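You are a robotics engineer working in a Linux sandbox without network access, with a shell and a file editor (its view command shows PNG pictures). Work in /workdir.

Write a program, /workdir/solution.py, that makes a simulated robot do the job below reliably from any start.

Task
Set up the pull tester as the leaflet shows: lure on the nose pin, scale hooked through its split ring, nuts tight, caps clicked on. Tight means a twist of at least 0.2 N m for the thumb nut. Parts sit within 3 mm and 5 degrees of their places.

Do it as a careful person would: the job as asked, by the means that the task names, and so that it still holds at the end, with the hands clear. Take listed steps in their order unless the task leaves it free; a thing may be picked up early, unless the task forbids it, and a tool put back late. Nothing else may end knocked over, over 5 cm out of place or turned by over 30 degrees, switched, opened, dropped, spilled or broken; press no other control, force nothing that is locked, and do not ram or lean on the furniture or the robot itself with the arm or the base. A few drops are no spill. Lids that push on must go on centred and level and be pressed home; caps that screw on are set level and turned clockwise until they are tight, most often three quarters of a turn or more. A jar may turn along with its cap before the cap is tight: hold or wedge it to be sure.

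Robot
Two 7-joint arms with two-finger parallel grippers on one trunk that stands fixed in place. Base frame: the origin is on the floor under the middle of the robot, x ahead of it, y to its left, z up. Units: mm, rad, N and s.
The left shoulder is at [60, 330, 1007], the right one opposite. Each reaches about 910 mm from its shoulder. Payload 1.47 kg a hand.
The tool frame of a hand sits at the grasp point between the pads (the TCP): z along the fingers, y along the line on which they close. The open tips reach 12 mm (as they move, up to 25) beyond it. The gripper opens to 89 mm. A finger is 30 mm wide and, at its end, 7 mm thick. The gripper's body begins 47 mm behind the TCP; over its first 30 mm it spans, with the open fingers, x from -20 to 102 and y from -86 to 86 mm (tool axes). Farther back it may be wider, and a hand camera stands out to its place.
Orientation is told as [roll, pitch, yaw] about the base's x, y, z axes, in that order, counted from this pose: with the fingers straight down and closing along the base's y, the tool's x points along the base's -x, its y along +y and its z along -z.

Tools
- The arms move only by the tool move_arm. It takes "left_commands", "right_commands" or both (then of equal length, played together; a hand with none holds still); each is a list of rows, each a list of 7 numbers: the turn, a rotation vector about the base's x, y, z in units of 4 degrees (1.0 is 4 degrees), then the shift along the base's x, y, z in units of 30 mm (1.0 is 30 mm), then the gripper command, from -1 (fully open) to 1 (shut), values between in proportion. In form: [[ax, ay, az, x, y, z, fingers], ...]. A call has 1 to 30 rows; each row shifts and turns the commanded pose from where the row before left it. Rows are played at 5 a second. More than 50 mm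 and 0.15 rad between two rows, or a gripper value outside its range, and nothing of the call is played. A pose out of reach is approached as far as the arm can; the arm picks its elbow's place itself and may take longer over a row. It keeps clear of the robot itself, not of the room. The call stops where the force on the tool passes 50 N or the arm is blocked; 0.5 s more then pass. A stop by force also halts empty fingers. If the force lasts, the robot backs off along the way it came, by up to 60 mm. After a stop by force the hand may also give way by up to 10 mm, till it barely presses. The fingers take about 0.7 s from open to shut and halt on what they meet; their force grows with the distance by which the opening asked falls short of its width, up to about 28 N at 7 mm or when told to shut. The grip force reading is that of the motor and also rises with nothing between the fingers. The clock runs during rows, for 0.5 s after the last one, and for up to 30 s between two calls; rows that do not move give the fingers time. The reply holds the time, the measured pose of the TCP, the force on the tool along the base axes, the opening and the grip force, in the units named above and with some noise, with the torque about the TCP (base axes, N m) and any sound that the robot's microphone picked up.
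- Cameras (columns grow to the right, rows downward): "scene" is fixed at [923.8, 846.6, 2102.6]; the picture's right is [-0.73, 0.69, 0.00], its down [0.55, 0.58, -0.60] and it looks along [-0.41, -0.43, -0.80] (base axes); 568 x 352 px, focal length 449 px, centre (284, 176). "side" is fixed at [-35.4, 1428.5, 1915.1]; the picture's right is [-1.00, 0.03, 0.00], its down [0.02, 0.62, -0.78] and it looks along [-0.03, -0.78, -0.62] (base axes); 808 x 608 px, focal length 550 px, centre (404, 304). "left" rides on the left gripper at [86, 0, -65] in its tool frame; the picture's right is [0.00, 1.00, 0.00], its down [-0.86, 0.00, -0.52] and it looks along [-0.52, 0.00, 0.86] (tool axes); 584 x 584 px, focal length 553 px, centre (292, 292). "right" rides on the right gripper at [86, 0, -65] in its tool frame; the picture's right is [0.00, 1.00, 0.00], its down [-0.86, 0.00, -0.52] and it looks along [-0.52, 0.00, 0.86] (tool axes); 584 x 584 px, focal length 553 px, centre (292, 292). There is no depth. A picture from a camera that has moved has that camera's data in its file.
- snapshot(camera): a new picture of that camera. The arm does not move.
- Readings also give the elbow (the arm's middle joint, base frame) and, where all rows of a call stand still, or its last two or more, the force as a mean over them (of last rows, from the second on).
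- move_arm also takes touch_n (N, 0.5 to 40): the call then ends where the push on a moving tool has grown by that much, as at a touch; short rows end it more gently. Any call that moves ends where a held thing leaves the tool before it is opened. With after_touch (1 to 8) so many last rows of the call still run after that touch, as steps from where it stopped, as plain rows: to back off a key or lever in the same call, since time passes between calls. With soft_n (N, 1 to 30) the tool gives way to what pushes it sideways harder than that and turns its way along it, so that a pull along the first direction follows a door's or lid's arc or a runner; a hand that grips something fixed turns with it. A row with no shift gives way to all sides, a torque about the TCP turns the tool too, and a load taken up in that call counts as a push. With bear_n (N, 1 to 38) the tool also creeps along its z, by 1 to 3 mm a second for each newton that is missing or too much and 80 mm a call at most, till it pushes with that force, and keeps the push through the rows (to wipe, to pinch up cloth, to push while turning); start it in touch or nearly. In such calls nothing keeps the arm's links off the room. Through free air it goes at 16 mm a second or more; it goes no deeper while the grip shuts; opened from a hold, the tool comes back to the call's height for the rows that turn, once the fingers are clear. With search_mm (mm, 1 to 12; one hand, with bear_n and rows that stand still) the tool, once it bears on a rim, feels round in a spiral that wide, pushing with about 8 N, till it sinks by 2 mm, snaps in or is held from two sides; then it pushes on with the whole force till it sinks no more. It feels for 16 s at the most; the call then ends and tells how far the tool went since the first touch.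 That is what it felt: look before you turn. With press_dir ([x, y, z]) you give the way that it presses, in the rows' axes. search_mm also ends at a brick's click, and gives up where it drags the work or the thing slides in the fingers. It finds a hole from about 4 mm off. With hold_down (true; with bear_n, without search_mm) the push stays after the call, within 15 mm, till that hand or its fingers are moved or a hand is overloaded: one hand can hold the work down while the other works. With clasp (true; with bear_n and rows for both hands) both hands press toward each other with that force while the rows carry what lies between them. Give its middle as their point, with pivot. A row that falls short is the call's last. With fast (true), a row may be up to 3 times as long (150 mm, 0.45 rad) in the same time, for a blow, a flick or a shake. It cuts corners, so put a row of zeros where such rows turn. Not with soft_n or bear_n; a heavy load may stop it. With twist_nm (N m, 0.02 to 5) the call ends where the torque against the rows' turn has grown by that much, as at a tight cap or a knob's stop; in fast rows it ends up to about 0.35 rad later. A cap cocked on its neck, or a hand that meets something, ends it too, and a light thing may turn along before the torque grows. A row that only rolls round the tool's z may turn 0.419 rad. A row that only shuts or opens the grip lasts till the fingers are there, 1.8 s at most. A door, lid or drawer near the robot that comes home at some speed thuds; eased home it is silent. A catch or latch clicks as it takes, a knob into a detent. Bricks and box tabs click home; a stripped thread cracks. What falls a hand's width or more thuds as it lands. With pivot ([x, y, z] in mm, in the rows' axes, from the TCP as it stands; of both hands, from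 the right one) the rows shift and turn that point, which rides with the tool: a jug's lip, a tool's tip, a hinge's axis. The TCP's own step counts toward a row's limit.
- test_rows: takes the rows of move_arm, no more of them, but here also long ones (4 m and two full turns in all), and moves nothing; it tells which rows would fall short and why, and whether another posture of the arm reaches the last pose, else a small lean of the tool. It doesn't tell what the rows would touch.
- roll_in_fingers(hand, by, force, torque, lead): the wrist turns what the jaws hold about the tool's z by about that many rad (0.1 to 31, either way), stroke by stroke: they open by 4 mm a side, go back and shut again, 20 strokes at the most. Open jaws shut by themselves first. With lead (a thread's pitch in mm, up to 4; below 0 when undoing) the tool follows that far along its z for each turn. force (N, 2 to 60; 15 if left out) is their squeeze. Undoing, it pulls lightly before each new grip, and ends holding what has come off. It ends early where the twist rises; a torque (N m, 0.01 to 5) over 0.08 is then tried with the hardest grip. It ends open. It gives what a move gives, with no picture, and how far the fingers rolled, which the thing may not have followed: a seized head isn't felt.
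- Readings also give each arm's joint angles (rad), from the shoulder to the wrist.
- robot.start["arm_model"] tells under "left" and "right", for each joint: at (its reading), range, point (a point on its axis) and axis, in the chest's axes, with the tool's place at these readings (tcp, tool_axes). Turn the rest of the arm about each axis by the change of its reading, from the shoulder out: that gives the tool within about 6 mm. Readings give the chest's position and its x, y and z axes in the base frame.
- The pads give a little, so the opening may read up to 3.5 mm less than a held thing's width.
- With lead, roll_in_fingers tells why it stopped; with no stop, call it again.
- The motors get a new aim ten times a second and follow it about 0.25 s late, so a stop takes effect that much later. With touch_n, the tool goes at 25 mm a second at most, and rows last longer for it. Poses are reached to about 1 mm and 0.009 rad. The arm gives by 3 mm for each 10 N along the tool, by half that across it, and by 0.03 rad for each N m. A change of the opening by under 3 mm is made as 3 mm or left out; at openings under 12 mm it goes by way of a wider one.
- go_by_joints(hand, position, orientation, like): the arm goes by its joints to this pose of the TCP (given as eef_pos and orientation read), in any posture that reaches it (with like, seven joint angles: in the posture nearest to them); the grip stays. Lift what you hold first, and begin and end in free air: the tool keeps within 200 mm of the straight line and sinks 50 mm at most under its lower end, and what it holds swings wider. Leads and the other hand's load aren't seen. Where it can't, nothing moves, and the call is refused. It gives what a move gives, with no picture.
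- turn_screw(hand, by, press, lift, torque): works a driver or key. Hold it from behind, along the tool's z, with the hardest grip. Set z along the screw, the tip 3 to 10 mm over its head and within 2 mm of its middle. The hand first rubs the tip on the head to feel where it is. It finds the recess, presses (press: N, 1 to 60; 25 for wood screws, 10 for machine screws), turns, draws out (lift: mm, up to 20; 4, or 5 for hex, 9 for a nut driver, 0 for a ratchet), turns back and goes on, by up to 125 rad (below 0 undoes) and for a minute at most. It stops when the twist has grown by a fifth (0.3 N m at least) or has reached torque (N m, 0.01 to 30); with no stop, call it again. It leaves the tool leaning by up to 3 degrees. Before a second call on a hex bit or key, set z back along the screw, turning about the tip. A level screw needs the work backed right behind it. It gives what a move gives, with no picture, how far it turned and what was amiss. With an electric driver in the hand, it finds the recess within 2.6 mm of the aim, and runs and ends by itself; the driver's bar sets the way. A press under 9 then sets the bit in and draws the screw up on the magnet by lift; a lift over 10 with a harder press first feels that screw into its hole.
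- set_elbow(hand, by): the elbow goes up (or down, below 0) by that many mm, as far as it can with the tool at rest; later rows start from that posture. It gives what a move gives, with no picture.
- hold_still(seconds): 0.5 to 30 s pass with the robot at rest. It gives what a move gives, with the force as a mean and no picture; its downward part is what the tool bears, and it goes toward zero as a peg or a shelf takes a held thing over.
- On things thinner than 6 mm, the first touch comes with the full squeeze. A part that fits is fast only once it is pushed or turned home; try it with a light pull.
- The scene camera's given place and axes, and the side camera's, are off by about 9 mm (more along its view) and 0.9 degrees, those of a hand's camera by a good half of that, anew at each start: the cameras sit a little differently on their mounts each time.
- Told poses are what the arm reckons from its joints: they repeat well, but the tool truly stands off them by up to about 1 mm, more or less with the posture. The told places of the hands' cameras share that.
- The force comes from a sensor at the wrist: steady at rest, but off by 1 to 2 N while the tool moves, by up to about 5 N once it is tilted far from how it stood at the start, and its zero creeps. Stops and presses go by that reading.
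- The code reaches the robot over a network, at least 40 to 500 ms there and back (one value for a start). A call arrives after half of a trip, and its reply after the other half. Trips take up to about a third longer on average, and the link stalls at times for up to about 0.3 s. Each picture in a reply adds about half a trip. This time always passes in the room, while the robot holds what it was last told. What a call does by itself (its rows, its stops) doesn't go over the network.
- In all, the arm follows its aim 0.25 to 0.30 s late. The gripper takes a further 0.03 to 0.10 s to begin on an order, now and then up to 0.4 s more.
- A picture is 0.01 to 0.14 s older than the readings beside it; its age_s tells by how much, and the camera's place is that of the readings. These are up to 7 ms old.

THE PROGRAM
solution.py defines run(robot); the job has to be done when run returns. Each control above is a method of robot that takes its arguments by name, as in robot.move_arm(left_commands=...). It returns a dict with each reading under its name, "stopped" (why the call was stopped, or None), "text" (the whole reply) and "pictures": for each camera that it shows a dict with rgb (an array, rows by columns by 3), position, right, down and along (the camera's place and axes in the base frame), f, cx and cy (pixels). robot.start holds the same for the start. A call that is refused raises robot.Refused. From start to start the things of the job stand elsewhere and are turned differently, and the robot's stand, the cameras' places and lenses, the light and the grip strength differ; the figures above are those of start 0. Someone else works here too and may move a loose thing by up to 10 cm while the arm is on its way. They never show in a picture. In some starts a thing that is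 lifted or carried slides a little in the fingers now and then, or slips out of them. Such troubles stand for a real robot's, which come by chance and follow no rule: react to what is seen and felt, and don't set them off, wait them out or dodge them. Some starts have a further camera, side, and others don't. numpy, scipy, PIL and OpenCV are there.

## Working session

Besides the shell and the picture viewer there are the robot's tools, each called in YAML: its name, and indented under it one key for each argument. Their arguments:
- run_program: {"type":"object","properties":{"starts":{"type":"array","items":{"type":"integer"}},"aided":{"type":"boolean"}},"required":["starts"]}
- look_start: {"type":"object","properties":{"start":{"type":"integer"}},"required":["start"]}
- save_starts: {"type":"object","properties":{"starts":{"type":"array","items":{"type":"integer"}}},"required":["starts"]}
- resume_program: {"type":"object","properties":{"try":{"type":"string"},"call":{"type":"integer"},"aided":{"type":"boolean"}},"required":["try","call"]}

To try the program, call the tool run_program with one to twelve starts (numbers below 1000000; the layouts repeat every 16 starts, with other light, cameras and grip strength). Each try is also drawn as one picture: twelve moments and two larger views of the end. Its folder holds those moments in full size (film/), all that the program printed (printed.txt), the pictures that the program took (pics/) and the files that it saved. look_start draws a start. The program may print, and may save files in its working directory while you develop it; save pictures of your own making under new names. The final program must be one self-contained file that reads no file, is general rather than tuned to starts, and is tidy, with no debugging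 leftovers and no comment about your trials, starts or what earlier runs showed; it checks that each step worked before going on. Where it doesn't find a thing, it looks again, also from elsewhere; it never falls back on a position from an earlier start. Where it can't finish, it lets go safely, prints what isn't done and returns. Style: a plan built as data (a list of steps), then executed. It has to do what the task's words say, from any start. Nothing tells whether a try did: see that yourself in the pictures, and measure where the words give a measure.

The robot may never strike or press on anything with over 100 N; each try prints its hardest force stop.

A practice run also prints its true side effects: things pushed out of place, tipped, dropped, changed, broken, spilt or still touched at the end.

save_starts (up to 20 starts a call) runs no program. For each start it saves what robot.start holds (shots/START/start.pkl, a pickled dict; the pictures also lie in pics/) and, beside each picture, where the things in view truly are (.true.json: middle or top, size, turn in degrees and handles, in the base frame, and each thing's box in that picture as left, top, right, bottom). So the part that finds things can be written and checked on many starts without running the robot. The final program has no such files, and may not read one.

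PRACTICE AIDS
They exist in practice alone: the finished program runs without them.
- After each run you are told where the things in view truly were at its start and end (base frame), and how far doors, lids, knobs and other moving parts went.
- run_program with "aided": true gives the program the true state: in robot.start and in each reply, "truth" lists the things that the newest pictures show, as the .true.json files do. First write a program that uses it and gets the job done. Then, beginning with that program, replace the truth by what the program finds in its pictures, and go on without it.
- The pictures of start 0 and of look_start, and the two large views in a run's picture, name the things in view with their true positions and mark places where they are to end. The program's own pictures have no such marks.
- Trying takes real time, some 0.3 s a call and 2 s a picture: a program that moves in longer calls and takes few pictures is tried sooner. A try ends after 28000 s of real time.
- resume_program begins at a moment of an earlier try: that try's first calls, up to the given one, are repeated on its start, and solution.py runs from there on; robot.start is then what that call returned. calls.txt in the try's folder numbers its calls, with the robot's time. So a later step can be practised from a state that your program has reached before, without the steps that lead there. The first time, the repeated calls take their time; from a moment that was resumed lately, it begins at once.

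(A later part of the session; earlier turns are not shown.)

run_program:
  starts: [60,49,50,51,52,57,59,62]
  aided: true

```text
start 60: the program ran to its end; ended at 1296 s after 760 calls; force stops 0; side effects: none; picture: runs/016_start60/film.png
truly, at the start (base frame, mm): lure cradle middle [755.0, 425.0, 758.0], turned -90.0 degrees; striped pike lure middle [594.0, 281.0, 759.0], turned 58.0 degrees; clamp bridge middle [649.0, 468.0, 760.0], turned 164.0 degrees; pull lever middle [698.0, -124.0, 771.0], turned -25.0 degrees; brass spring scale middle [821.0, -218.0, 761.0], turned 124.0 degrees; grooved guard post middle [625.0, 140.0, 780.0], turned -90.0 degrees; grooved guard post middle [555.0, -264.0, 748.0], turned 37.0 degrees; amber guard middle [620.0, -5.0, 781.0], turned -90.0 degrees; thumb nut middle [560.0, 116.0, 747.0], turned -47.0 degrees; thumb nut middle [558.0, 445.0, 747.0], turned 137.0 degrees; pivot cap middle [666.0, 162.0, 758.0], turned -84.0 degrees; peg cap middle [531.0, 20.0, 748.0], turned 45.0 degrees; tester board middle [695.0, 120.0, 751.0], turned -90.0 degrees
truly, at the end (base frame, mm): lure cradle middle [756.0, 250.0, 772.0], turned -90.0 degrees; striped pike lure middle [756.0, 246.0, 785.0], turned -90.0 degrees; clamp bridge middle [756.0, 249.0, 789.0], turned 90.0 degrees; pull lever middle [729.0, 12.0, 785.0], turned -89.0 degrees; brass spring scale middle [756.0, 95.0, 788.0], turned -89.0 degrees; grooved guard post middle [720.0, 202.0, 794.0], turned -90.0 degrees; grooved guard post middle [720.0, 128.0, 794.0], turned 90.0 degrees; amber guard middle [720.0, 166.0, 809.0], turned 90.0 degrees; thumb nut middle [788.0, 250.0, 809.0], turned 133.0 degrees; thumb nut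 middle [724.0, 250.0, 809.0], turned -16.0 degrees; pivot cap middle [786.0, 13.0, 785.0], turned 29.0 degrees; peg cap middle [755.0, 12.0, 803.0], turned 111.0 degrees
cradle: the cradle is no longer where it was
The pull tester is set up.

start 49: the program ran to its end; ended at 1338 s after 765 calls; force stops 0; side effects: none; picture: runs/016_start49/film.png
truly, at the start (base frame, mm): lure cradle middle [755.0, 325.0, 758.0], turned -90.0 degrees; striped pike lure middle [551.0, 337.0, 753.0], turned 31.0 degrees; clamp bridge middle [667.0, 370.0, 760.0], turned 160.0 degrees; pull lever middle [652.0, -332.0, 771.0], turned 33.0 degrees; brass spring scale middle [655.0, -207.0, 758.0], turned -177.0 degrees; grooved guard post middle [625.0, 40.0, 780.0], turned -90.0 degrees; grooved guard post middle [536.0, -252.0, 770.0], turned -6.0 degrees; amber guard middle [620.0, -105.0, 781.0], turned -90.0 degrees; thumb nut middle [734.0, 404.0, 747.0], turned -158.0 degrees; thumb nut middle [546.0, 6.0, 747.0], turned 129.0 degrees; pivot cap middle [856.0, -270.0, 748.0], turned -10.0 degrees; peg cap middle [524.0, -147.0, 748.0], turned 60.0 degrees; tester board middle [695.0, 20.0, 751.0], turned -90.0 degrees
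truly, at the end (base frame, mm): lure cradle middle [755.0, 151.0, 772.0], turned -90.0 degrees; striped pike lure middle [756.0, 147.0, 785.0], turned -91.0 degrees; clamp bridge middle [756.0, 150.0, 789.0], turned 90.0 degrees; pull lever middle [729.0, -88.0, 785.0], turned -89.0 degrees; brass spring scale middle [756.0, -3.0, 788.0], turned -90.0 degrees; grooved guard post middle [719.0, 103.0, 794.0], turned -90.0 degrees; grooved guard post middle [719.0, 28.0, 794.0], turned 90.0 degrees; amber guard middle [719.0, 65.0, 809.0], turned -90.0 degrees; thumb nut middle [787.0, 150.0, 809.0], turned -142.0 degrees; thumb nut middle [723.0, 150.0, 809.0], turned 30.0 degrees; pivot cap middle [785.0, -87.0, 786.0], turned -14.0 degrees; peg cap middle [755.0, -87.0, 804.0], turned 23.0 degrees
The pull tester is set up.

start 50: the program ran to its end; ended at 1450 s after 832 calls; force stops 0; side effects: none; picture: runs/016_start50/film.png
truly, at the start (base frame, mm): lure cradle middle [755.0, 375.0, 758.0], turned -90.0 degrees; striped pike lure middle [648.0, 291.0, 759.0], turned 66.0 degrees; clamp bridge middle [574.0, 417.0, 751.0], turned -46.0 degrees; pull lever middle [538.0, -170.0, 761.0], turned 16.0 degrees; brass spring scale middle [765.0, -260.0, 762.0], turned 54.0 degrees; grooved guard post middle [625.0, 90.0, 780.0], turned -90.0 degrees; grooved guard post middle [677.0, -218.0, 780.0], turned -87.0 degrees; amber guard middle [620.0, -55.0, 781.0], turned -90.0 degrees; thumb nut middle [565.0, 254.0, 749.0], turned 129.0 degrees; thumb nut middle [557.0, 182.0, 747.0], turned 117.0 degrees; pivot cap middle [672.0, -271.0, 758.0], turned -22.0 degrees; peg cap middle [627.0, 130.0, 758.0], turned 131.0 degrees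; tester board middle [695.0, 70.0, 751.0], turned -90.0 degrees
truly, at the end (base frame, mm): lure cradle middle [755.0, 200.0, 772.0], turned -90.0 degrees; striped pike lure middle [660.0, 323.0, 759.0], turned 85.0 degrees; clamp bridge middle [756.0, 200.0, 789.0], turned 90.0 degrees; pull lever middle [729.0, -38.0, 785.0], turned -89.0 degrees; brass spring scale middle [755.0, 47.0, 788.0], turned -90.0 degrees; grooved guard post middle [720.0, 152.0, 794.0], turned -90.0 degrees; grooved guard post middle [720.0, 77.0, 794.0], turned 90.0 degrees; amber guard middle [720.0, 115.0, 809.0], turned -90.0 degrees; thumb nut middle [788.0, 199.0, 809.0], turned -39.0 degrees; thumb nut middle [724.0, 199.0, 809.0], turned -9.0 degrees; pivot cap middle [786.0, -38.0, 785.0], turned -102.0 degrees; peg cap middle [756.0, -38.0, 806.0], turned 154.0 degrees
lure: the lure slipped out of the fingers
lure: no grasp takes the lure to its place
lure: no grasp takes the lure to its place
lure: no grasp takes the lure to its place
lure: no grasp takes the lure to its place
lure: no grasp takes the lure to its place
lure: no grasp takes the lure to its place
The pull tester is set up.

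start 51: the program ran to its end; ended at 1225 s after 714 calls; force stops 0; side effects: none; picture: runs/016_start51/film.png
truly, at the start (base frame, mm): lure cradle middle [755.0, 275.0, 758.0], turned -90.0 degrees; striped pike lure middle [532.0, 73.0, 749.0], turned -99.0 degrees; clamp bridge middle [563.0, 203.0, 760.0], turned -87.0 degrees; pull lever middle [644.0, -273.0, 771.0], turned 130.0 degrees; brass spring scale middle [780.0, -285.0, 766.0], turned -90.0 degrees; grooved guard post middle [625.0, -10.0, 780.0], turned -90.0 degrees; grooved guard post middle [536.0, -218.0, 770.0], turned -26.0 degrees; amber guard middle [620.0, -155.0, 781.0], turned -90.0 degrees; thumb nut middle [677.0, 275.0, 757.0], turned 75.0 degrees; thumb nut middle [596.0, 36.0, 757.0], turned -124.0 degrees; pivot cap middle [536.0, -105.0, 748.0], turned -161.0 degrees; peg cap middle [880.0, -298.0, 748.0], turned 151.0 degrees; tester board middle [695.0, -30.0, 751.0], turned -90.0 degrees; pull tester bed middle [755.0, -7.0, 782.0], turned -90.0 degrees
truly, at the end (base frame, mm): lure cradle middle [755.0, 100.0, 772.0], turned -90.0 degrees; striped pike lure middle [756.0, 96.0, 785.0], turned -90.0 degrees; clamp bridge middle [755.0, 100.0, 789.0], turned 90.0 degrees; pull lever middle [729.0, -137.0, 785.0], turned -89.0 degrees; brass spring scale middle [756.0, -53.0, 788.0], turned -90.0 degrees; grooved guard post middle [719.0, 52.0, 794.0], turned -90.0 degrees; grooved guard post middle [719.0, -22.0, 794.0], turned 90.0 degrees; amber guard middle [719.0, 15.0, 809.0], turned -90.0 degrees; thumb nut middle [723.0, 100.0, 809.0], turned -168.0 degrees; thumb nut middle [787.0, 100.0, 809.0], turned -47.0 degrees; pivot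 cap middle [786.0, -137.0, 785.0], turned -92.0 degrees; peg cap middle [755.0, -137.0, 804.0], turned -150.0 degrees
The pull tester is set up.

start 52: the program ran to its end; ended at 1133 s after 651 calls; force stops 0; side effects: none; picture: runs/016_start52/film.png
truly, at the start (base frame, mm): lure cradle middle [705.0, 375.0, 758.0], turned -90.0 degrees; striped pike lure middle [513.0, 381.0, 750.0], turned -87.0 degrees; clamp bridge middle [621.0, 485.0, 753.0], turned -71.0 degrees; pull lever middle [476.0, 95.0, 761.0], turned -163.0 degrees; brass spring scale middle [783.0, -256.0, 754.0], turned -81.0 degrees; grooved guard post middle [575.0, 90.0, 780.0], turned -90.0 degrees; grooved guard post middle [486.0, 200.0, 770.0], turned 39.0 degrees; amber guard middle [570.0, -55.0, 781.0], turned -90.0 degrees; thumb nut middle [759.0, 311.0, 757.0], turned -161.0 degrees; thumb nut middle [607.0, 401.0, 757.0], turned -12.0 degrees; pivot cap middle [614.0, -93.0, 758.0], turned -37.0 degrees; peg cap middle [500.0, -43.0, 748.0], turned 24.0 degrees; tester board middle [645.0, 70.0, 751.0], turned -90.0 degrees; pull tester bed middle [705.0, 93.0, 782.0], turned -90.0 degrees
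truly, at the end (base frame, mm): lure cradle middle [705.0, 200.0, 772.0], turned -90.0 degrees; striped pike lure middle [707.0, 196.0, 785.0], turned -90.0 degrees; clamp bridge middle [705.0, 200.0, 789.0], turned -90.0 degrees; pull lever middle [679.0, -37.0, 785.0], turned -90.0 degrees; brass spring scale middle [706.0, 48.0, 788.0], turned -90.0 degrees; grooved guard post middle [669.0, 152.0, 794.0], turned -90.0 degrees; grooved guard post middle [669.0, 78.0, 794.0], turned 90.0 degrees; amber guard middle [669.0, 115.0, 809.0], turned -90.0 degrees; thumb nut middle [737.0, 200.0, 809.0], turned 139.0 degrees; thumb nut middle [673.0, 200.0, 809.0], turned -160.0 degrees; pivot cap middle [735.0, -37.0, 785.0], turned 37.0 degrees; peg cap middle [706.0, -37.0, 806.0], turned -81.0 degrees
The pull tester is set up.

start 57: the program ran to its end; ended at 1329 s after 728 calls; force stops 0; side effects: none; picture: runs/016_start57/film.png
truly, at the start (base frame, mm): lure cradle middle [705.0, 325.0, 758.0], turned -90.0 degrees; striped pike lure middle [520.0, 144.0, 758.0], turned -7.0 degrees; clamp bridge middle [537.0, 392.0, 751.0], turned 99.0 degrees; pull lever middle [555.0, -209.0, 771.0], turned -94.0 degrees; brass spring scale middle [652.0, -376.0, 754.0], turned 15.0 degrees; grooved guard post middle [575.0, 40.0, 780.0], turned -90.0 degrees; grooved guard post middle [546.0, 5.0, 780.0], turned -91.0 degrees; amber guard middle [570.0, -105.0, 781.0], turned -90.0 degrees; thumb nut middle [619.0, 209.0, 757.0], turned 148.0 degrees; thumb nut middle [803.0, 270.0, 747.0], turned 150.0 degrees; pivot cap middle [484.0, 100.0, 748.0], turned 15.0 degrees; peg cap middle [623.0, -135.0, 758.0], turned -47.0 degrees
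truly, at the end (base frame, mm): lure cradle middle [706.0, 149.0, 772.0], turned -90.0 degrees; striped pike lure middle [706.0, 147.0, 785.0], turned -90.0 degrees; clamp bridge middle [705.0, 149.0, 789.0], turned 91.0 degrees; pull lever middle [679.0, -88.0, 785.0], turned -89.0 degrees; brass spring scale middle [707.0, -4.0, 788.0], turned -90.0 degrees; grooved guard post middle [670.0, 102.0, 794.0], turned -90.0 degrees; grooved guard post middle [670.0, 27.0, 794.0], turned 90.0 degrees; amber guard middle [670.0, 64.0, 809.0], turned 90.0 degrees; thumb nut middle [738.0, 150.0, 809.0], turned -124.0 degrees; thumb nut middle [674.0, 150.0, 809.0], turned -130.0 degrees; pivot cap middle [736.0, -87.0, 785.0], turned -83.0 degrees; peg cap middle [706.0, -87.0, 806.0], turned 15.0 degrees
The pull tester is set up.

start 59: the program ran to its end; ended at 1492 s after 703 calls; force stops 0; side effects: none; picture: runs/016_start59/film.png
truly, at the start (base frame, mm): lure cradle middle [705.0, 325.0, 758.0], turned -90.0 degrees; striped pike lure middle [494.0, 28.0, 749.0], turned -97.0 degrees; clamp bridge middle [629.0, 453.0, 753.0], turned 158.0 degrees; pull lever middle [643.0, -294.0, 771.0], turned 16.0 degrees; brass spring scale middle [615.0, -49.0, 758.0], turned 87.0 degrees; grooved guard post middle [575.0, 40.0, 780.0], turned -90.0 degrees; grooved guard post middle [526.0, -179.0, 780.0], turned -130.0 degrees; amber guard middle [570.0, -105.0, 781.0], turned -90.0 degrees; thumb nut middle [559.0, 217.0, 757.0], turned -36.0 degrees; thumb nut middle [519.0, 383.0, 747.0], turned -167.0 degrees; pivot cap middle [559.0, -223.0, 758.0], turned 158.0 degrees; peg cap middle [574.0, -317.0, 758.0], turned -76.0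 degrees; tester board middle [645.0, 20.0, 751.0], turned -90.0 degrees; pull tester bed middle [705.0, 43.0, 782.0], turned -90.0 degrees
truly, at the end (base frame, mm): lure cradle middle [700.0, 151.0, 772.0], turned -94.0 degrees; striped pike lure middle [700.0, 147.0, 785.0], turned -94.0 degrees; clamp bridge middle [701.0, 150.0, 789.0], turned -94.0 degrees; pull lever middle [647.0, -296.0, 771.0], turned 15.0 degrees; brass spring scale middle [614.0, -49.0, 758.0], turned 87.0 degrees; grooved guard post middle [575.0, 41.0, 780.0], turned -90.0 degrees; grooved guard post middle [526.0, -178.0, 780.0], turned -130.0 degrees; amber guard middle [570.0, -104.0, 781.0], turned -90.0 degrees; thumb nut middle [733.0, 148.0, 809.0], turned 16.0 degrees; thumb nut middle [669.0, 153.0, 809.0], turned 87.0 degrees; pivot cap middle [559.0, -222.0, 758.0], turned 158.0 degrees; peg cap middle [574.0, -316.0, 758.0], turned -76.0 degrees
cradle: the cradle is no longer where it was
lever: the lever does not go into its place
lever: the lever does not go into its place
lever: the lever does not go into its place
lever: the lever does not go into its place
lever: the lever does not go into its place
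lever: the lever does not go into its place
Stopped: dev: too many setbacks.
Not done: lever, pivot cap, scale, peg cap, left post, right post, guard, lever, scale

start 62: the program ran to its end; ended at 1358 s after 716 calls; force stops 0; side effects: none; picture: runs/016_start62/film.png
truly, at the start (base frame, mm): lure cradle middle [705.0, 325.0, 758.0], turned -90.0 degrees; striped pike lure middle [507.0, 324.0, 752.0], turned -57.0 degrees; clamp bridge middle [552.0, 181.0, 763.0], turned 68.0 degrees; pull lever middle [518.0, -288.0, 770.0], turned -61.0 degrees; brass spring scale middle [678.0, -330.0, 755.0], turned -58.0 degrees; grooved guard post middle [575.0, 40.0, 780.0], turned -90.0 degrees; grooved guard post middle [607.0, -32.0, 780.0], turned 126.0 degrees; amber guard middle [570.0, -105.0, 781.0], turned -90.0 degrees; thumb nut middle [570.0, 414.0, 747.0], turned -88.0 degrees; thumb nut middle [616.0, 91.0, 757.0], turned -149.0 degrees; pivot cap middle [477.0, -126.0, 749.0], turned -106.0 degrees; peg cap middle [795.0, -162.0, 748.0], turned -8.0 degrees; tester board middle [645.0, 20.0, 751.0], turned -90.0 degrees; pull tester bed middle [705.0, 43.0, 782.0], turned -90.0 degrees
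truly, at the end (base frame, mm): lure cradle middle [704.0, 151.0, 772.0], turned -90.0 degrees; striped pike lure middle [705.0, 148.0, 785.0], turned -90.0 degrees; clamp bridge middle [704.0, 151.0, 789.0], turned 90.0 degrees; pull lever middle [679.0, -87.0, 785.0], turned -90.0 degrees; brass spring scale middle [706.0, -2.0, 788.0], turned -90.0 degrees; grooved guard post middle [669.0, 103.0, 794.0], turned -90.0 degrees; grooved guard post middle [669.0, 28.0, 794.0], turned 90.0 degrees; amber guard middle [668.0, 65.0, 809.0], turned -90.0 degrees; thumb nut middle [673.0, 151.0, 809.0], turned 34.0 degrees; thumb nut middle [737.0, 151.0, 809.0], turned 124.0 degrees; pivot cap middle [736.0, -86.0, 786.0], turned 178.0 degrees; peg cap middle [706.0, -87.0, 804.0], turned 82.0 degrees
The pull tester is set up.
```

```bash
cd /workdir; for s in 50 52 57 60 62; do echo "--- $s"; awk '/===== peg cap/{f=1} /===== left post/{if(f)exit} f' runs/016_start$s/mylog.txt | cut -c1-210; done
```

```text
--- 50
664 1176s 207c  ===== peg cap
671 1186s 208c  bed moved [-0.79 -0.27  0.24  0.03] now [755.44  91.64 764.65]
671 1186s 209c  refit peg cap at [627.6 129.2 758.1] tilt 0.0 /0 err [-0.4 -0.8  0.1] dyaw 0 moved 1.5
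671 1186s 211c  carry left w 19 lean 30>30 tip [-8.1  0.  13. ] last
683 1208s 212c  bed moved [ 1.23  0.31 -0.    0.05] now [756.67  91.95 764.64]
683 1208s 212c  load slid [-0.5 -0.2  0.2] [-0.2  0.2 -0.1] off [-1.3 -0.  18.8] [0.2 0.6 0. ]
687 1213s 213c  load slid [-0.3 -0.   0.2] [-0.2 -0.  -0.1] off [ 0.6 -0.1  1.6] [0.1 0.3 0. ]
688 1215s 213c    > heard: snap
696 1224s 215c  refit peg cap at [756.8 -38.3 805.9] tilt 0.3 /0 err [ 0.8 -0.3 -0.1] dyaw 0 moved 0.9
696 1224s 215c  sits? off [ 0.7 -0.   2.3] [ 0.3  0.  -0. ]
696 1224s 215c  PRESS
704 1242s 216c    > 
712 1252s 218c  refit peg cap at [756.6 -37.8 805.4] tilt 0.2 /0 err [ 0.6  0.2 -0.6] dyaw 0 moved 0.7
712 1252s 218c  sits? off [0.3 0.1 2. ] [-0.2  0.   0. ]
--- 52
489 862s 131c  ===== peg cap
496 871s 133c  refit peg cap at [500.4 -43.1 748.1] tilt 0.0 /0 err [ 0.4 -0.1  0.1] dyaw 0 moved 0.4
496 871s 135c  carry right w 19 lean 10>10 tip [5.1 0.  7. ] last
502 887s 136c  confirm True [-0.5 -0.3 -0.4]
510 902s 137c  load slid [-0.1 -0.1  0.4] [-0.3 -0.1 -0. ] off [-0.3  0.2 18.5] [-0.2  0.1  0. ]
514 907s 137c  load slid [ 0.1 -0.  -0.2] [-0.2 -0.2 -0. ] off [ 0.8 -0.2  1.5] [-0.3  0.2 -0. ]
515 909s 137c    > heard: snap
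523 918s 139c  bed moved [-0.7  -0.58 -0.41  0.28] now [705.57  92.44 764.06]
523 918s 140c  refit peg cap at [705.9 -37.8 805.1] tilt 0.5 /0 err [-0.1 -0.8 -0.9] dyaw 0 moved 0.2
523 918s 140c  sits? off [0.9 0.4 2.1] [-0.3 -0.3 -0. ]
523 918s 140c  PRESS
529 932s 141c    > 
537 942s 143c  refit peg cap at [706.1 -37.6 804.9] tilt 0.7 /0 err [ 0.1 -0.6 -1.1] dyaw 0 moved 0.3
537 942s 144c  sits? off [1.1 0.6 2. ] [-0.5 -0.6  0. ]
--- 57
567 1063s 162c  ===== peg cap
573 1073s 163c  bed moved [ 0.95  0.34 -0.13 -0.52] now [706.35  42.49 763.35]
573 1073s 164c  refit peg cap at [ 623.  -135.7  756.8] tilt 0.0 /0 err [-1.  -0.7 -1.2] dyaw 0 moved 0.8
573 1073s 166c  carry right w 19 lean -0>-0 tip [-5.   0.   2.5] last
579 1088s 167c  confirm True [ 0.4 -0.5 -0.3]
587 1102s 167c  bed moved [-0.21 -0.32 -0.01  0.54] now [706.14  42.17 763.33]
587 1102s 167c  load slid [-0.5  0.3  0.6] [ 0.3  0.2 -0. ] off [-1.1 -0.5 18.7] [ 0.3 -0.2 -0. ]
591 1107s 168c  load slid [-0.1  0.   0.1] [-0.1  0.1  0. ] off [-0.4  0.1  0.5] [-0.3 -0.1  0. ]
592 1109s 168c    > heard: snap
600 1119s 169c  bed moved [-0.46 -0.4   0.03  0.07] now [705.73  41.81 763.4 ]
600 1119s 170c  refit peg cap at [705.9 -87.9 804.7] tilt 0.3 /0 err [-0.1 -0.9 -1.3] dyaw 0 moved 1.8
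600 1119s 170c  sits? off [0.2 0.8 2.3] [-0.  -0.3 -0. ]
600 1119s 170c  PRESS
606 1133s 171c    > 
614 1142s 173c  refit peg cap at [706.1 -87.8 804.6] tilt 0.3 /0 err [ 0.1 -0.8 -1.4] dyaw 0 moved 0.3
614 1142s 174c  sits? off [0.3 0.9 2.2] [ 0.3 -0.1  0. ]
--- 60
543 918s 145c  ===== peg cap
550 929s 147c  refit peg cap at [531.4  20.5 748.4] tilt 0.0 /0 err [0.4 0.5 0.4] dyaw 0 moved 0.5
550 929s 149c  carry right w 19 lean 20>20 tip [-5.1  0.   7.7] last
563 957s 150c  load slid [-0.3 -0.1  0.2] [-0.1 -0.1 -0. ] off [-0.1  0.4 19.2] [ 0.1 -0.2 -0. ]
567 962s 151c  load slid [-0.1 -0.   0.1] [-0.  -0.1 -0. ] off [ 0.1 -0.4  1.5] [ 0.   0.2 -0. ]
576 973s 152c  bed moved [-0.26 -0.59 -0.15  0.04] now [755.58 142.76 764.73]
576 973s 153c  refit peg cap at [755.6  11.7 805.6] tilt 0.2 /0 err [-0.4  0.7 -0.4] dyaw 0 moved 0.5
576 973s 153c  sits? off [ 0.4 -0.1  1.8] [0.1 0.2 0. ]
576 973s 153c  PRESS
584 990s 154c    > 
585 992s 154c    > heard: snap
592 999s 157c  refit peg cap at [754.9  12.2 804.4] tilt 0.1 /0 err [-0.1  0.2  1.4] dyaw 0 moved 1.4
592 999s 157c  sits? off [-0.4 -0.   0.6] [-0.   0.1  0. ]
--- 62
529 999s 159c  ===== peg cap
536 1011s 161c  bed moved [-0.75  0.73  0.04  0.  ] now [703.59  45.01 764.23]
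536 1011s 161c  refit peg cap at [ 794.1 -160.6  747.3] tilt 180.0 /180 err [-0.9  1.4 -0.7] dyaw 0 moved 0.3
536 1011s 174c  carry right w 19 lean 50>-17 tip [ 6.5  0.  -0.6] via [583. 104. 764.] tilt 113
549 1055s 176c  load slid [-0.4 -0.1  0.6] [-0.  -0.1 -0. ] off [-124.1  196.   -22.6] [  0.1 112.8  -0. ]
560 1072s 177c  bed moved [ 0.88 -0.87 -0.45  0.04] now [704.47  44.14 763.77]
560 1072s 181c  refit peg cap at [582.9 103.5 759. ] tilt 87.9 /88 err [-0.1  0.5 -0. ] dyaw 0 moved 8.4
560 1072s 182c  carry left w 19 lean -38>50 tip [-4.6  0.   4.3] last
575 1109s 183c  bed moved [0.27 0.57 0.04 0.02] now [704.74  44.71 763.81]
575 1109s 183c  load slid [-0.8 -0.2 -0.4] [-0.   0.3 -0. ] off [-1.3 -0.6 18.9] [-0.1  0.  -0. ]
579 1114s 184c  load slid [-0.2 -0.   0.1] [-0.1  0.1 -0.1] off [-0.   0.   3.1] [-0.4 -0.3  0. ]
588 1127s 186c  refit peg cap at [704.6 -85.5 805.3] tilt 0.5 /0 err [ 0.6  1.5 -0.7] dyaw 0 moved 0.7
588 1127s 186c  sits? off [ 0.1 -0.   2.3] [-0.5 -0.1 -0. ]
588 1127s 186c  PRESS
596 1147s 187c    > heard: snap
604 1157s 188c  bed moved [-0.49 -0.51 -0.06 -0.01] now [704.49  44.51 764.02]
604 1157s 189c  refit peg cap at [704.4 -86.  803.5] tilt 0.5 /0 err [-0.6  1.  -0.5] dyaw 0 moved 1.8
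604 1157s 190c  sits? off [0.4 0.  0.6] [ 0.3 -0.4  0. ]
```

```bash
cd /workdir && for a in "016_start50 684 706" "016_start52 511 531" "016_start57 588 608" "016_start60 564 586" ; do set -- $a; echo "--- $1"; awk -v a=$2 -v b=$3 '$1>=a && $1<=b && ($3=="mo")' runs/$1/mycalls.txt | cut -c1-200; done; grep -n -B12 -A8 "snap" runs/015_start48/mylog.txt | tail -24 | cut -c1-170
```

```text
--- 016_start50
684 1209.5 mo l n1 {'touch_n': 6} [754.9, -35.3, 846.9] [0.0, 0.523, 2.093] F[-0.5, -0.3, -0.5] M[0.03, -0.07, 0.05] w18.9 24.7 
685 1212.3 mo l n11 {'touch_n': 4} [755.7, -34.9, 833.0] [-0.009, 0.532, 2.087] F[-1.5, 0.3, 3.2] M[0.04, 0.0, 0.02] w18.9 24.4 
686 1213.2 mo l n1  [755.7, -35.0, 833.0] [-0.009, 0.532, 2.087] F[-1.4, 0.0, 3.1] M[0.06, 0.0, 0.03] w18.9 24.8 
688 1214.6 mo l n1  [755.4, -34.8, 829.9] [-0.009, 0.532, 2.087] F[-0.2, -0.3, -0.5] M[0.03, -0.04, 0.03] w27.5 0.0 heard: snap
689 1216.7 mo l n7  [755.1, -35.3, 883.4] [-0.01, 0.532, 2.087] F[-0.1, -0.4, -0.4] M[0.05, -0.02, 0.03] w27.5 0.1 
690 1218.3 mo l n1  [755.1, -35.3, 883.9] [-0.01, 0.532, 2.087] F[-0.1, -0.2, -0.3] M[0.03, -0.01, 0.02] w88.4 0.1 
692 1220.7 mo l n1  [714.9, -21.0, 907.0] [-0.417, 0.297, 1.44] F[-0.4, -0.3, -0.5] M[0.04, -0.07, 0.04] w88.4 0.1 
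695 1223.9 mo l n1  [751.3, 28.3, 894.7] [0.527, 0.583, 2.667] F[-0.5, -0.3, -0.4] M[0.01, -0.06, 0.06] w88.4 0.1 
698 1229.0 mo l n1  [390.7, 390.4, 1087.2] [0.002, -0.004, -3.14] F[-0.5, 0.0, -0.3] M[0.01, -0.06, 0.01] w88.4 0.2 
700 1233.6 mo r n1  [757.8, -36.3, 883.5] [-0.005, -0.452, 1.05] F[-0.2, -0.8, -0.5] M[0.13, -0.06, 0.04] w88.7 0.2 
701 1235.1 mo r n1 {'touch_n': 6} [757.8, -35.7, 862.4] [0.003, -0.449, 1.045] F[-0.1, -0.8, -0.4] M[0.12, -0.04, 0.04] w88.7 0.1 
702 1236.6 mo r n1  [757.8, -35.7, 862.2] [0.003, -0.449, 1.045] F[-0.2, -0.6, -0.5] M[0.1, -0.05, 0.03] w0.0 20.1 
703 1239.3 mo r n11 {'touch_n': 4} [758.0, -35.8, 841.8] [0.003, -0.449, 1.045] F[-0.1, -0.9, 0.3] M[0.13, -0.05, 0.05] w0.0 19.1 stopped in row 11 (right hand): the force on the tool changed by as mu
704 1242.4 mo r n12 {'bear_n': 26} [759.1, -35.0, 841.3] [-0.004, -0.457, 1.049] F[-13.5, -5.4, 25.7] M[-0.09, 0.34, -0.02] w0.0 19.7 
705 1244.4 mo r n6  [757.8, -36.1, 859.6] [-0.001, -0.449, 1.047] F[-0.2, -0.7, -0.3] M[0.11, -0.06, 0.03] w0.0 20.1 
706 1246.0 mo r n1  [757.6, -36.0, 859.2] [0.0, -0.447, 1.047] F[-0.1, -0.9, -0.6] M[0.15, -0.04, 0.05] w88.7 0.1 
--- 016_start52
511 903.0 mo r n1 {'touch_n': 6} [706.7, -36.7, 843.5] [-0.002, 0.176, -2.362] F[-0.1, 0.4, -0.3] M[-0.04, -0.02, 0.01] w18.7 28.0 
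512 906.2 mo r n13 {'touch_n': 4} [707.2, -37.1, 828.9] [-0.002, 0.178, -2.362] F[-0.4, 0.2, 2.7] M[-0.07, 0.03, 0.01] w18.7 28.3 
513 907.1 mo r n1  [707.2, -37.1, 828.9] [-0.002, 0.178, -2.362] F[-0.4, 0.4, 2.7] M[-0.08, 0.02, 0.0] w18.7 28.2 
515 908.6 mo r n1  [706.7, -37.3, 827.1] [-0.002, 0.178, -2.362] F[0.1, 0.1, -0.1] M[-0.01, 0.01, 0.01] w28.1 0.0 heard: snap
516 910.8 mo r n7  [707.0, -37.8, 882.2] [0.0, 0.178, -2.362] F[-0.1, 0.2, -0.2] M[-0.02, -0.02, 0.01] w28.1 0.2 
517 912.3 mo r n1  [707.0, -37.3, 882.3] [-0.002, 0.178, -2.362] F[-0.1, 0.2, -0.1] M[-0.01, -0.01, 0.01] w88.9 0.1 
519 915.1 mo r n1  [676.3, -16.4, 910.8] [0.333, 0.22, -2.281] F[0.0, 0.2, 0.2] M[-0.01, 0.02, 0.0] w88.9 0.0 
522 918.5 mo r n1  [689.3, -80.3, 907.3] [-0.415, 0.295, 3.016] F[-0.1, 0.1, 0.0] M[0.0, -0.01, 0.01] w88.9 0.1 
525 923.4 mo r n1  [716.2, -32.5, 882.6] [0.0, 0.152, -2.62] F[-0.2, -0.1, 0.1] M[0.03, -0.03, 0.01] w88.9 0.1 
526 925.0 mo r n1 {'touch_n': 6} [715.4, -32.6, 859.8] [0.0, 0.152, -2.62] F[-0.1, 0.0, 0.0] M[0.01, -0.02, 0.01] w88.9 0.1 
527 926.5 mo r n1  [715.4, -32.6, 859.8] [0.0, 0.152, -2.62] F[-0.4, 0.1, 0.1] M[-0.01, -0.06, 0.01] w0.0 23.0 
528 929.2 mo r n11 {'touch_n': 4} [716.3, -31.0, 839.9] [0.0, 0.15, -2.611] F[0.0, -0.1, 0.6] M[0.02, -0.01, 0.02] w0.0 22.4 stopped in row 10 (right hand): the force on the tool changed by as much as
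529 932.3 mo r n12 {'bear_n': 26} [716.9, -29.8, 839.3] [0.0, 0.155, -2.611] F[-12.7, -3.8, 26.6] M[-0.25, 0.53, -0.06] w0.0 21.9 
530 934.4 mo r n6  [715.8, -32.3, 860.1] [0.0, 0.15, -2.611] F[0.2, 0.4, 0.3] M[-0.05, 0.03, 0.02] w0.0 23.3 
531 936.4 mo r n1  [715.8, -32.3, 860.1] [0.0, 0.15, -2.611] F[-0.1, 0.4, -0.1] M[-0.04, -0.01, 0.01] w88.9 0.1 
--- 016_start57
588 1103.3 mo r n1 {'touch_n': 6} [705.2, -91.8, 838.4] [0.007, -0.007, -1.847] F[0.2, -0.3, -0.1] M[0.04, 0.03, 0.02] w18.8 27.7 
589 1106.3 mo r n11 {'touch_n': 4} [704.0, -91.5, 823.5] [0.009, -0.006, -1.846] F[-0.9, -0.5, 3.0] M[-0.01, 0.04, 0.02] w18.8 27.6 
590 1107.2 mo r n1  [704.1, -91.5, 823.5] [0.009, -0.006, -1.846] F[-0.7, -0.6, 3.2] M[0.02, 0.04, 0.02] w18.8 27.7 
592 1108.8 mo r n1  [704.2, -91.7, 821.6] [0.009, -0.006, -1.846] F[0.3, 0.0, -0.1] M[0.0, 0.05, 0.01] w28.0 0.1 heard: snap
593 1111.2 mo r n8  [704.0, -91.8, 880.1] [0.009, -0.006, -1.846] F[0.2, -0.3, -0.7] M[0.03, 0.03, 0.01] w28.0 0.1 
594 1112.9 mo r n1  [704.1, -91.7, 880.4] [0.009, -0.006, -1.846] F[0.1, 0.0, -0.4] M[-0.01, 0.01, 0.01] w88.8 0.1 
596 1115.7 mo r n1  [701.5, -72.4, 914.5] [0.124, 0.108, -2.34] F[0.1, -0.1, -0.1] M[0.0, 0.03, 0.02] w88.8 0.1 
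599 1118.9 mo r n1  [689.6, -130.0, 905.4] [-0.414, 0.293, 3.016] F[0.2, 0.0, -0.1] M[-0.01, 0.07, 0.0] w88.8 0.1 
602 1123.9 mo r n1  [706.3, -86.6, 879.5] [0.003, 0.002, -2.616] F[0.4, -0.2, -0.1] M[0.02, 0.06, 0.01] w88.8 0.1 
603 1125.5 mo r n1 {'touch_n': 6} [705.8, -88.0, 857.2] [-0.005, -0.003, -2.616] F[0.0, -0.2, 0.1] M[0.02, 0.01, 0.01] w88.8 0.1 
604 1127.0 mo r n1  [705.8, -88.0, 857.4] [-0.005, -0.003, -2.616] F[0.1, -0.1, 0.1] M[0.0, 0.03, 0.02] w0.0 19.7 
605 1129.8 mo r n11 {'touch_n': 4} [706.9, -86.4, 837.9] [0.001, 0.0, -2.624] F[0.2, -0.4, 0.6] M[0.03, 0.04, 0.01] w0.0 22.2 stopped in row 11 (right hand): the force on the tool changed by as much a
606 1132.9 mo r n12 {'bear_n': 26} [707.5, -86.1, 837.7] [0.003, 0.007, -2.625] F[-13.4, -5.0, 26.0] M[-0.14, 0.45, -0.02] w0.0 22.2 
607 1135.0 mo r n7  [706.6, -87.1, 858.5] [0.002, 0.0, -2.627] F[0.2, 0.0, -0.2] M[-0.02, 0.02, 0.01] w0.0 19.1 
608 1136.7 mo r n1  [706.3, -86.8, 859.5] [0.002, 0.0, -2.627] F[0.0, -0.4, -0.1] M[0.05, 0.02, 0.01] w88.8 0.0 
--- 016_start60
564 958.3 mo r n1 {'touch_n': 6} [751.4, 9.8, 843.1] [-0.002, 0.358, -2.358] F[0.8, 0.0, 0.9] M[-0.02, 0.16, 0.04] w18.8 27.7 
565 961.7 mo r n12 {'touch_n': 4} [751.8, 9.4, 828.6] [-0.002, 0.358, -2.358] F[0.4, 0.1, 2.3] M[-0.04, 0.1, 0.03] w18.8 28.4 stopped in row 12 (right hand): the force on the tool changed by as much a
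566 962.5 mo r n1  [751.8, 9.4, 828.6] [-0.002, 0.358, -2.358] F[0.2, 0.2, 1.9] M[-0.04, 0.1, 0.03] w18.8 27.0 
568 963.9 mo r n1  [751.8, 9.4, 828.5] [-0.002, 0.358, -2.358] F[0.4, 0.0, 1.3] M[-0.05, 0.11, 0.03] w28.0 0.0 
569 965.9 mo r n7  [751.6, 9.4, 883.2] [-0.002, 0.358, -2.356] F[0.7, 0.1, 0.7] M[-0.05, 0.12, 0.02] w28.0 0.1 
570 967.3 mo r n1  [751.6, 9.4, 883.3] [-0.002, 0.358, -2.356] F[0.7, 0.1, 0.8] M[-0.05, 0.12, 0.02] w88.8 0.0 
572 969.9 mo r n1  [737.3, -30.9, 906.9] [-0.417, 0.3, 3.016] F[1.5, 0.1, 1.6] M[-0.11, 0.29, 0.09] w88.8 0.1 
575 973.1 mo r n1  [701.9, 24.7, 902.9] [0.475, 0.393, -2.166] F[1.0, 0.7, 1.2] M[-0.11, 0.23, -0.04] w88.8 0.0 
578 977.9 mo r n1  [389.3, -390.1, 1086.7] [0.002, 0.0, 3.141] F[0.5, 0.0, 0.3] M[-0.01, 0.09, 0.01] w88.8 0.1 
580 981.4 mo l n1  [758.6, 9.3, 884.7] [0.0, 0.45, 2.356] F[-1.1, 0.1, 1.0] M[0.03, -0.1, 0.03] w88.8 0.2 
581 982.9 mo l n1 {'touch_n': 6} [759.0, 9.4, 862.4] [0.0, 0.45, 2.356] F[-1.3, 0.1, 1.0] M[0.04, -0.12, 0.04] w88.8 0.1 
582 984.3 mo l n1  [759.0, 9.4, 862.2] [0.0, 0.45, 2.356] F[-1.4, 0.2, 1.0] M[0.02, -0.14, 0.04] w0.0 22.4 
583 986.9 mo l n11 {'touch_n': 4} [758.7, 10.0, 844.0] [0.0, 0.45, 2.356] F[-1.6, 0.2, 1.9] M[0.06, -0.13, 0.05] w0.0 22.2 stopped in row 10 (left hand): the force on the tool changed by as much as wa
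584 989.9 mo l n12 {'bear_n': 26} [762.9, 7.5, 839.8] [-0.008, 0.475, 2.353] F[-6.1, 1.8, 25.1] M[0.1, 0.1, 0.06] w0.0 22.2 
585 991.9 mo l n6  [758.3, 9.8, 857.7] [-0.006, 0.45, 2.355] F[-0.9, 0.3, 0.9] M[0.01, -0.07, 0.01] w0.0 22.8 heard: snap
586 993.5 mo l n1  [758.5, 9.7, 858.1] [-0.006, 0.45, 2.356] F[-1.0, 0.3, 0.9] M[0.01, -0.09, 0.02] w88.8 0.1 
94-477 936s 118c  bed moved [ 0.57 -0.95  0.2   0.06] now [755.49  -6.82 764.38]
95-477 936s 119c  refit pivot cap at [ 785.3 -136.7  784.4] tilt 0.4 /0 err [ 0.3  0.3 -0.6] dyaw 0 moved 0.9
96-477 936s 119c  sits? off [-0.2  0.1  0. ] [-0.3 -0.3 -0. ]
97-477 936s 119c  ===== scale
98-483 946s 122c  refit scale at [ 709.9 -351.2  756.5] tilt 3.8 /4 err [-0.1  0.8 -0.5] dyaw 1 moved 0.5
99-483 946s 124c  carry right w 28 lean 34>30 tip [ 0.   9.4 11.6] last
100-496 976s 126c  load slid [-0.5 -0.   0.4] [ 0.6 -0.4  0.6] off [-0.6 -0.7 24.8] [-0.1  0.9 -0.1]
101-500 982s 126c  load slid [ 0.1 -0.1 -0.2] [ 0.3 -0.2  0.2] off [0.3 0.5 1. ] [-0.6  0.4  0. ]
102-509 996s 129c  refit scale at [756.  -52.2 787.3] tilt 0.0 /0 err [ 0.   0.8 -0.7] dyaw 0 moved 0.4
103-509 996s 130c  sits? off [0.5 0.5 0.8] [0.  0.  0.3]
104-509 996s 130c  ===== peg cap
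105-515 1006s 131c  refit peg cap at [ 585.3 -316.6  757.1] tilt 0.0 /0 err [ 0.3  0.4 -0.9] dyaw 0 moved 0.8
106-515 1006s 133c  carry right w 19 lean 10>10 tip [0.2 0.  6.1] last
107-527 1030s 134c  load slid [-0.1  0.2 -0.1] [-0.2 -0.1 -0. ] off [ 0.6 -0.4 18.4] [-0.2  0.1 -0. ]
108-531 1036s 134c  load slid [ 0.1  0.  -0.2] [-0.1 -0.1 -0. ] off [ 0.6 -0.1  1.9] [ 0.1 -0.  -0. ]
109:533 1040s 134c    > heard: snap
110-541 1051s 137c  refit peg cap at [ 756.5 -136.2  805.1] tilt 0.3 /0 err [ 0.5 -0.2 -0.9] dyaw 0 moved 0.2
111-541 1051s 138c  sits? off [0.7 0.3 2. ] [ 0.  -0.3 -0. ]
112-541 1051s 138c  ===== left post
113-547 1061s 141c  refit post at [625.5  -9.5 779.7] tilt 0.1 /0 err [ 0.5  0.5 -0.3] dyaw 0 moved 0.5
114-547 1061s 142c  carry left w 15.8 lean 10>10 tip [ 2.2  0.  21.4] last
115-561 1094s 144c  load slid [ 0.1 -0.2 -0.2] [ 0.1 -0.3  0.5] off [-0.5  0.  20.9] [ 0.5  0.2 -0.5]
116-565 1099s 145c  load slid [-0.2 -0.2 -0.1] [-0.4 -0.5  0.1] off [-0.5 -0.  -0.2] [-0.4  0.6 -0.4]
117-574 1112s 150c  refit post at [719.9  53.1 793.8] tilt 0.1 /0 err [ 0.9  1.1 -0.2] dyaw 0 moved 0.5
```

```bash
cd /workdir && grep -h "snap" runs/01[3-6]_*/mycalls.txt -H | sed 's#runs/##; s#/mycalls.txt##' | cut -c1-200
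```

```text
013_start0:190 382.6 mo r n7  [791.9, -134.8, 855.5] [0.002, 0.3, -2.883] F[-0.1, 0.3, -0.3] M[-0.04, -0.02, -0.02] w0.0 20.1 heard: snap
013_start0:265 512.5 mo r n12 {'bear_n': 30} [760.5, -130.3, 840.0] [-0.014, -0.302, 1.051] F[-14.2, -2.6, 29.5] M[-0.33, 0.51, -0.09] w0.0 21.7 heard: snap
013_start12:176 322.5 mo l n3 {'bear_n': 8} [781.5, 12.8, 809.3] [0.004, 0.527, -3.14] F[-2.8, 0.0, 1.2] M[0.12, -0.05, 0.06] w18.9 27.8 the left tool went since the first touch: [-0.3, 0.5, -1.1] / h
013_start12:263 470.1 mo r n1  [755.8, 12.9, 827.6] [0.0, 0.352, -2.363] F[0.1, -0.2, -0.1] M[0.04, 0.01, 0.0] w27.5 0.0 heard: snap
013_start14:231 435.5 mo r n12 {'bear_n': 30} [740.6, -79.1, 819.2] [-0.012, -0.313, 1.053] F[-12.2, -3.2, 29.1] M[-0.3, 0.45, -0.08] w0.0 20.7 heard: snap
013_start14:373 709.8 mo r n12 {'bear_n': 30} [705.5, -85.7, 835.9] [-0.005, -0.006, 1.04] F[-12.6, -4.4, 29.4] M[-0.22, 0.31, -0.02] w0.0 20.7 heard: snap
013_start5:176 362.2 mo r n1  [735.3, -35.1, 808.4] [-0.005, 0.361, -2.1] F[0.0, 1.1, -0.8] M[-0.05, -0.04, -0.02] w28.0 0.0 heard: snap
013_start5:280 589.1 mo r n1  [704.3, -36.2, 825.2] [-0.009, -0.164, 1.049] F[-0.3, 0.4, -0.2] M[-0.03, -0.05, -0.02] w27.7 0.0 heard: snap
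013_start8:405 764.7 mo r n12 {'bear_n': 30} [705.3, -85.3, 836.4] [0.009, -0.005, -1.316] F[-14.6, -6.0, 29.9] M[-0.16, 0.23, -0.03] w0.0 22.2 heard: snap
014_start33:524 984.1 mo r n10 {'touch_n': 12} [780.7, -85.1, 809.0] [0.005, 0.536, 2.882] F[-1.9, 0.3, 0.1] M[-0.18, 0.05, -0.04] w18.8 27.9 heard: snap / stopped in row 8 (right hand): the force on 
014_start33:621 1171.4 mo r n10 {'touch_n': 12} [755.2, -85.6, 829.8] [-0.009, 0.344, -2.098] F[0.0, 0.8, 0.2] M[-0.13, -0.07, -0.02] w18.8 27.7 heard: snap / stopped in row 9 (right hand): the force 
014_start34:568 1147.4 mo r n1  [783.1, -36.8, 808.3] [-0.009, 0.532, 3.131] F[-0.5, -0.5, 0.6] M[0.07, 0.0, 0.03] w28.0 0.0 heard: snap
014_start34:657 1323.8 mo l n10 {'touch_n': 12} [754.5, -35.4, 827.8] [0.0, -0.518, -1.042] F[0.9, 1.0, 0.8] M[-0.03, 0.14, -0.09] w18.9 27.2 heard: snap / stopped in row 8 (left hand): the force on t
014_start35:758 1433.4 mo r n10 {'touch_n': 12} [753.0, -150.0, 828.8] [0.002, 0.7, -1.829] F[-0.4, -0.3, 0.9] M[-0.02, 0.13, 0.06] w18.9 28.2 heard: snap / stopped in row 8 (right hand): the force on
014_start36:405 854.5 mo r n10 {'touch_n': 12} [736.5, -35.9, 809.2] [-0.005, 0.358, -2.095] F[0.2, 0.3, 0.6] M[-0.05, 0.03, 0.0] w18.8 24.9 heard: snap / stopped in row 8 (right hand): the force on t
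014_start36:495 1050.2 mo r n10 {'touch_n': 12} [706.7, -35.9, 827.7] [0.002, -0.173, 1.304] F[-0.1, 0.1, 0.8] M[-0.05, 0.02, 0.02] w18.8 24.8 heard: snap / stopped in row 9 (right hand): the force on
014_start41:483 934.4 mo r n10 {'touch_n': 12} [735.8, -87.5, 807.2] [0.003, 0.18, -2.354] F[-0.7, -0.3, 0.6] M[-0.05, -0.17, 0.01] w18.8 24.9 heard: snap / stopped in row 7 (right hand): the force on
014_start41:572 1123.3 mo r n10 {'touch_n': 12} [704.8, -92.2, 823.3] [-0.004, -0.001, -1.839] F[-0.4, 0.0, 0.6] M[-0.07, -0.06, 0.0] w18.8 24.4 heard: snap / stopped in row 8 (right hand): the force 
014_start46:839 1879.6 mo r n3 {'bear_n': 8} [705.4, -109.9, 815.7] [-0.012, -0.698, 1.585] F[-0.3, 1.3, 0.1] M[-0.04, -0.15, -0.01] w18.8 27.9 the right tool went since the first touch: [0.5, 0.3, -9
015_start22:458 799.3 mo r n10 {'touch_n': 12} [735.3, -186.3, 802.7] [0.002, 0.012, -0.515] F[-0.8, 0.2, 0.7] M[0.0, -0.15, -0.03] w18.7 28.1 heard: snap / stopped in row 8 (right hand): the force on
015_start22:546 957.1 mo r n10 {'touch_n': 12} [706.1, -189.9, 823.2] [0.0, 0.005, -1.309] F[-0.3, -1.3, 1.0] M[-0.02, -0.08, -0.02] w18.7 27.9 heard: snap / stopped in row 8 (right hand): the force o
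015_start26:466 865.6 mo r n10 {'touch_n': 12} [739.2, -281.6, 803.1] [-0.002, 0.0, 0.789] F[0.8, 0.5, 1.1] M[-0.07, -0.04, -0.03] w18.9 23.8 heard: snap / stopped in row 8 (right hand): the force on 
015_start26:533 981.1 mo r n10 {'touch_n': 12} [707.1, -289.1, 823.4] [-0.002, 0.002, -1.299] F[0.1, 0.4, -0.1] M[-0.04, -0.04, -0.01] w18.9 23.8 heard: snap / stopped in row 8 (right hand): the force
015_start31:533 1101.2 mo r n10 {'touch_n': 12} [781.5, -37.0, 808.2] [0.0, 0.525, -3.131] F[-2.1, -0.8, 2.6] M[0.05, 0.06, 0.02] w18.7 24.9 heard: snap / stopped in row 8 (right hand): the force on t
015_start31:639 1336.2 mo r n8  [756.7, -34.4, 857.9] [-0.003, -0.447, 1.054] F[-0.4, 0.8, 0.6] M[-0.15, 0.0, -0.06] w0.0 19.0 heard: snap
015_start37:451 755.2 mo r n10 {'touch_n': 12} [737.1, -36.8, 808.9] [0.0, 0.358, 2.876] F[0.1, -1.1, 0.5] M[0.15, -0.04, 0.09] w18.8 28.1 heard: snap / stopped in row 7 (right hand): the force on the
015_start37:540 914.1 mo r n10 {'touch_n': 12} [705.4, -36.3, 826.5] [-0.007, -0.171, 1.312] F[-1.3, -0.9, -0.1] M[0.04, 0.0, 0.0] w18.8 28.1 heard: snap / stopped in row 9 (right hand): the force on 
015_start40:496 872.0 mo r n10 {'touch_n': 12} [730.6, -88.9, 806.7] [0.002, 0.185, -2.618] F[-1.4, -0.7, -0.4] M[0.0, -0.02, 0.04] w18.8 27.9 heard: snap / stopped in row 8 (right hand): the force on
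015_start40:559 975.4 mo r n10 {'touch_n': 12} [702.3, -95.3, 824.3] [0.004, -0.002, -1.827] F[-0.3, -0.8, 1.1] M[0.11, 0.11, 0.02] w18.8 28.0 heard: snap / stopped in row 8 (right hand): the force on
015_start44:493 1011.9 mo l n10 {'touch_n': 12} [783.1, 13.4, 810.0] [0.002, 0.52, 3.142] F[-3.0, 0.8, 1.3] M[-0.11, 0.1, 0.02] w18.7 24.8 heard: snap / stopped in row 9 (left hand): the force on the 
015_start44:606 1238.1 mo l n10 {'touch_n': 12} [754.3, 14.2, 828.8] [-0.007, 0.525, 2.093] F[-0.3, 0.6, 1.5] M[0.03, 0.07, 0.02] w18.7 23.7 heard: snap / stopped in row 9 (left hand): the force on th
015_start45:507 1069.9 mo r n10 {'touch_n': 12} [735.1, -185.7, 802.8] [0.003, 0.007, -0.531] F[0.2, 0.3, 1.4] M[0.04, -0.06, 0.0] w18.8 28.1 heard: snap / stopped in row 8 (right hand): the force on 
015_start45:572 1204.5 mo r n10 {'touch_n': 12} [705.6, -189.9, 826.2] [0.002, 0.176, -1.569] F[-0.4, 0.3, 0.6] M[-0.13, 0.06, 0.01] w18.8 27.8 heard: snap / stopped in row 8 (right hand): the force o
015_start48:468 923.2 mo r n10 {'touch_n': 12} [781.2, -136.0, 811.5] [-0.005, 0.536, 2.873] F[0.6, 0.3, -0.1] M[0.03, -0.22, 0.01] w18.7 27.7 heard: snap / stopped in row 7 (right hand): the force on
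015_start48:533 1040.2 mo r n1  [753.3, -139.2, 826.8] [-0.007, 0.173, -2.36] F[-0.4, 0.2, -0.3] M[-0.02, -0.05, -0.01] w27.5 0.0 heard: snap
016_start49:478 851.3 mo r n1  [782.3, -86.3, 809.5] [-0.002, 0.529, 2.881] F[-0.9, 1.1, -0.5] M[-0.14, -0.15, -0.08] w27.6 0.0 heard: snap
016_start49:643 1139.4 mo r n12 {'bear_n': 26} [764.8, -86.8, 840.1] [-0.007, 0.305, 3.138] F[-11.1, -2.6, 25.8] M[-0.27, 0.38, -0.07] w0.0 21.8 heard: snap
016_start50:600 1057.8 mo r n8  [788.6, -37.1, 855.2] [-0.002, 0.454, -2.88] F[-0.2, -1.3, -1.1] M[0.18, -0.11, 0.11] w0.0 17.9 heard: snap
016_start50:688 1214.6 mo l n1  [755.4, -34.8, 829.9] [-0.009, 0.532, 2.087] F[-0.2, -0.3, -0.5] M[0.03, -0.04, 0.03] w27.5 0.0 heard: snap
016_start51:513 899.4 mo r n12 {'bear_n': 26} [794.6, -134.0, 820.7] [0.0, 0.318, -2.885] F[-12.6, -2.9, 26.0] M[-0.23, 0.33, -0.03] w0.0 21.9 heard: snap
016_start51:590 1028.7 mo r n12 {'bear_n': 26} [761.2, -129.7, 840.2] [-0.014, -0.304, 1.046] F[-12.6, -2.7, 25.9] M[-0.27, 0.32, -0.1] w0.0 22.1 heard: snap
016_start52:426 749.6 mo r n12 {'bear_n': 26} [746.4, -37.3, 819.6] [-0.007, 0.311, 3.136] F[-10.4, -4.9, 26.0] M[-0.16, 0.44, 0.02] w0.0 21.6 heard: snap
016_start52:515 908.6 mo r n1  [706.7, -37.3, 827.1] [-0.002, 0.178, -2.362] F[0.1, 0.1, -0.1] M[-0.01, 0.01, 0.01] w28.1 0.0 heard: snap
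016_start57:504 938.6 mo r n12 {'bear_n': 26} [741.3, -80.5, 819.9] [-0.005, -0.305, 1.047] F[-12.0, -4.1, 25.9] M[-0.27, 0.43, -0.03] w0.0 22.6 heard: snap
016_start57:592 1108.8 mo r n1  [704.2, -91.7, 821.6] [0.009, -0.006, -1.846] F[0.3, 0.0, -0.1] M[0.0, 0.05, 0.01] w28.0 0.1 heard: snap
016_start60:497 836.9 mo l n12 {'bear_n': 26} [787.0, 12.0, 822.7] [-0.004, -0.621, 0.004] F[-14.0, 5.7, 25.7] M[0.14, 0.0, -0.02] w0.0 22.0 heard: snap
016_start60:585 991.9 mo l n6  [758.3, 9.8, 857.7] [-0.006, 0.45, 2.355] F[-0.9, 0.3, 0.9] M[0.01, -0.07, 0.01] w0.0 22.8 heard: snap
016_start62:476 898.0 mo r n1  [736.2, -85.5, 805.5] [-0.003, 0.181, -2.878] F[0.4, 0.0, -0.5] M[0.01, 0.06, -0.02] w28.0 0.1 heard: snap
016_start62:596 1147.0 mo r n12 {'bear_n': 26} [705.9, -84.2, 835.9] [0.014, 0.0, -1.309] F[-10.6, -4.0, 25.6] M[-0.08, 0.45, -0.02] w0.0 21.6 heard: snap
```

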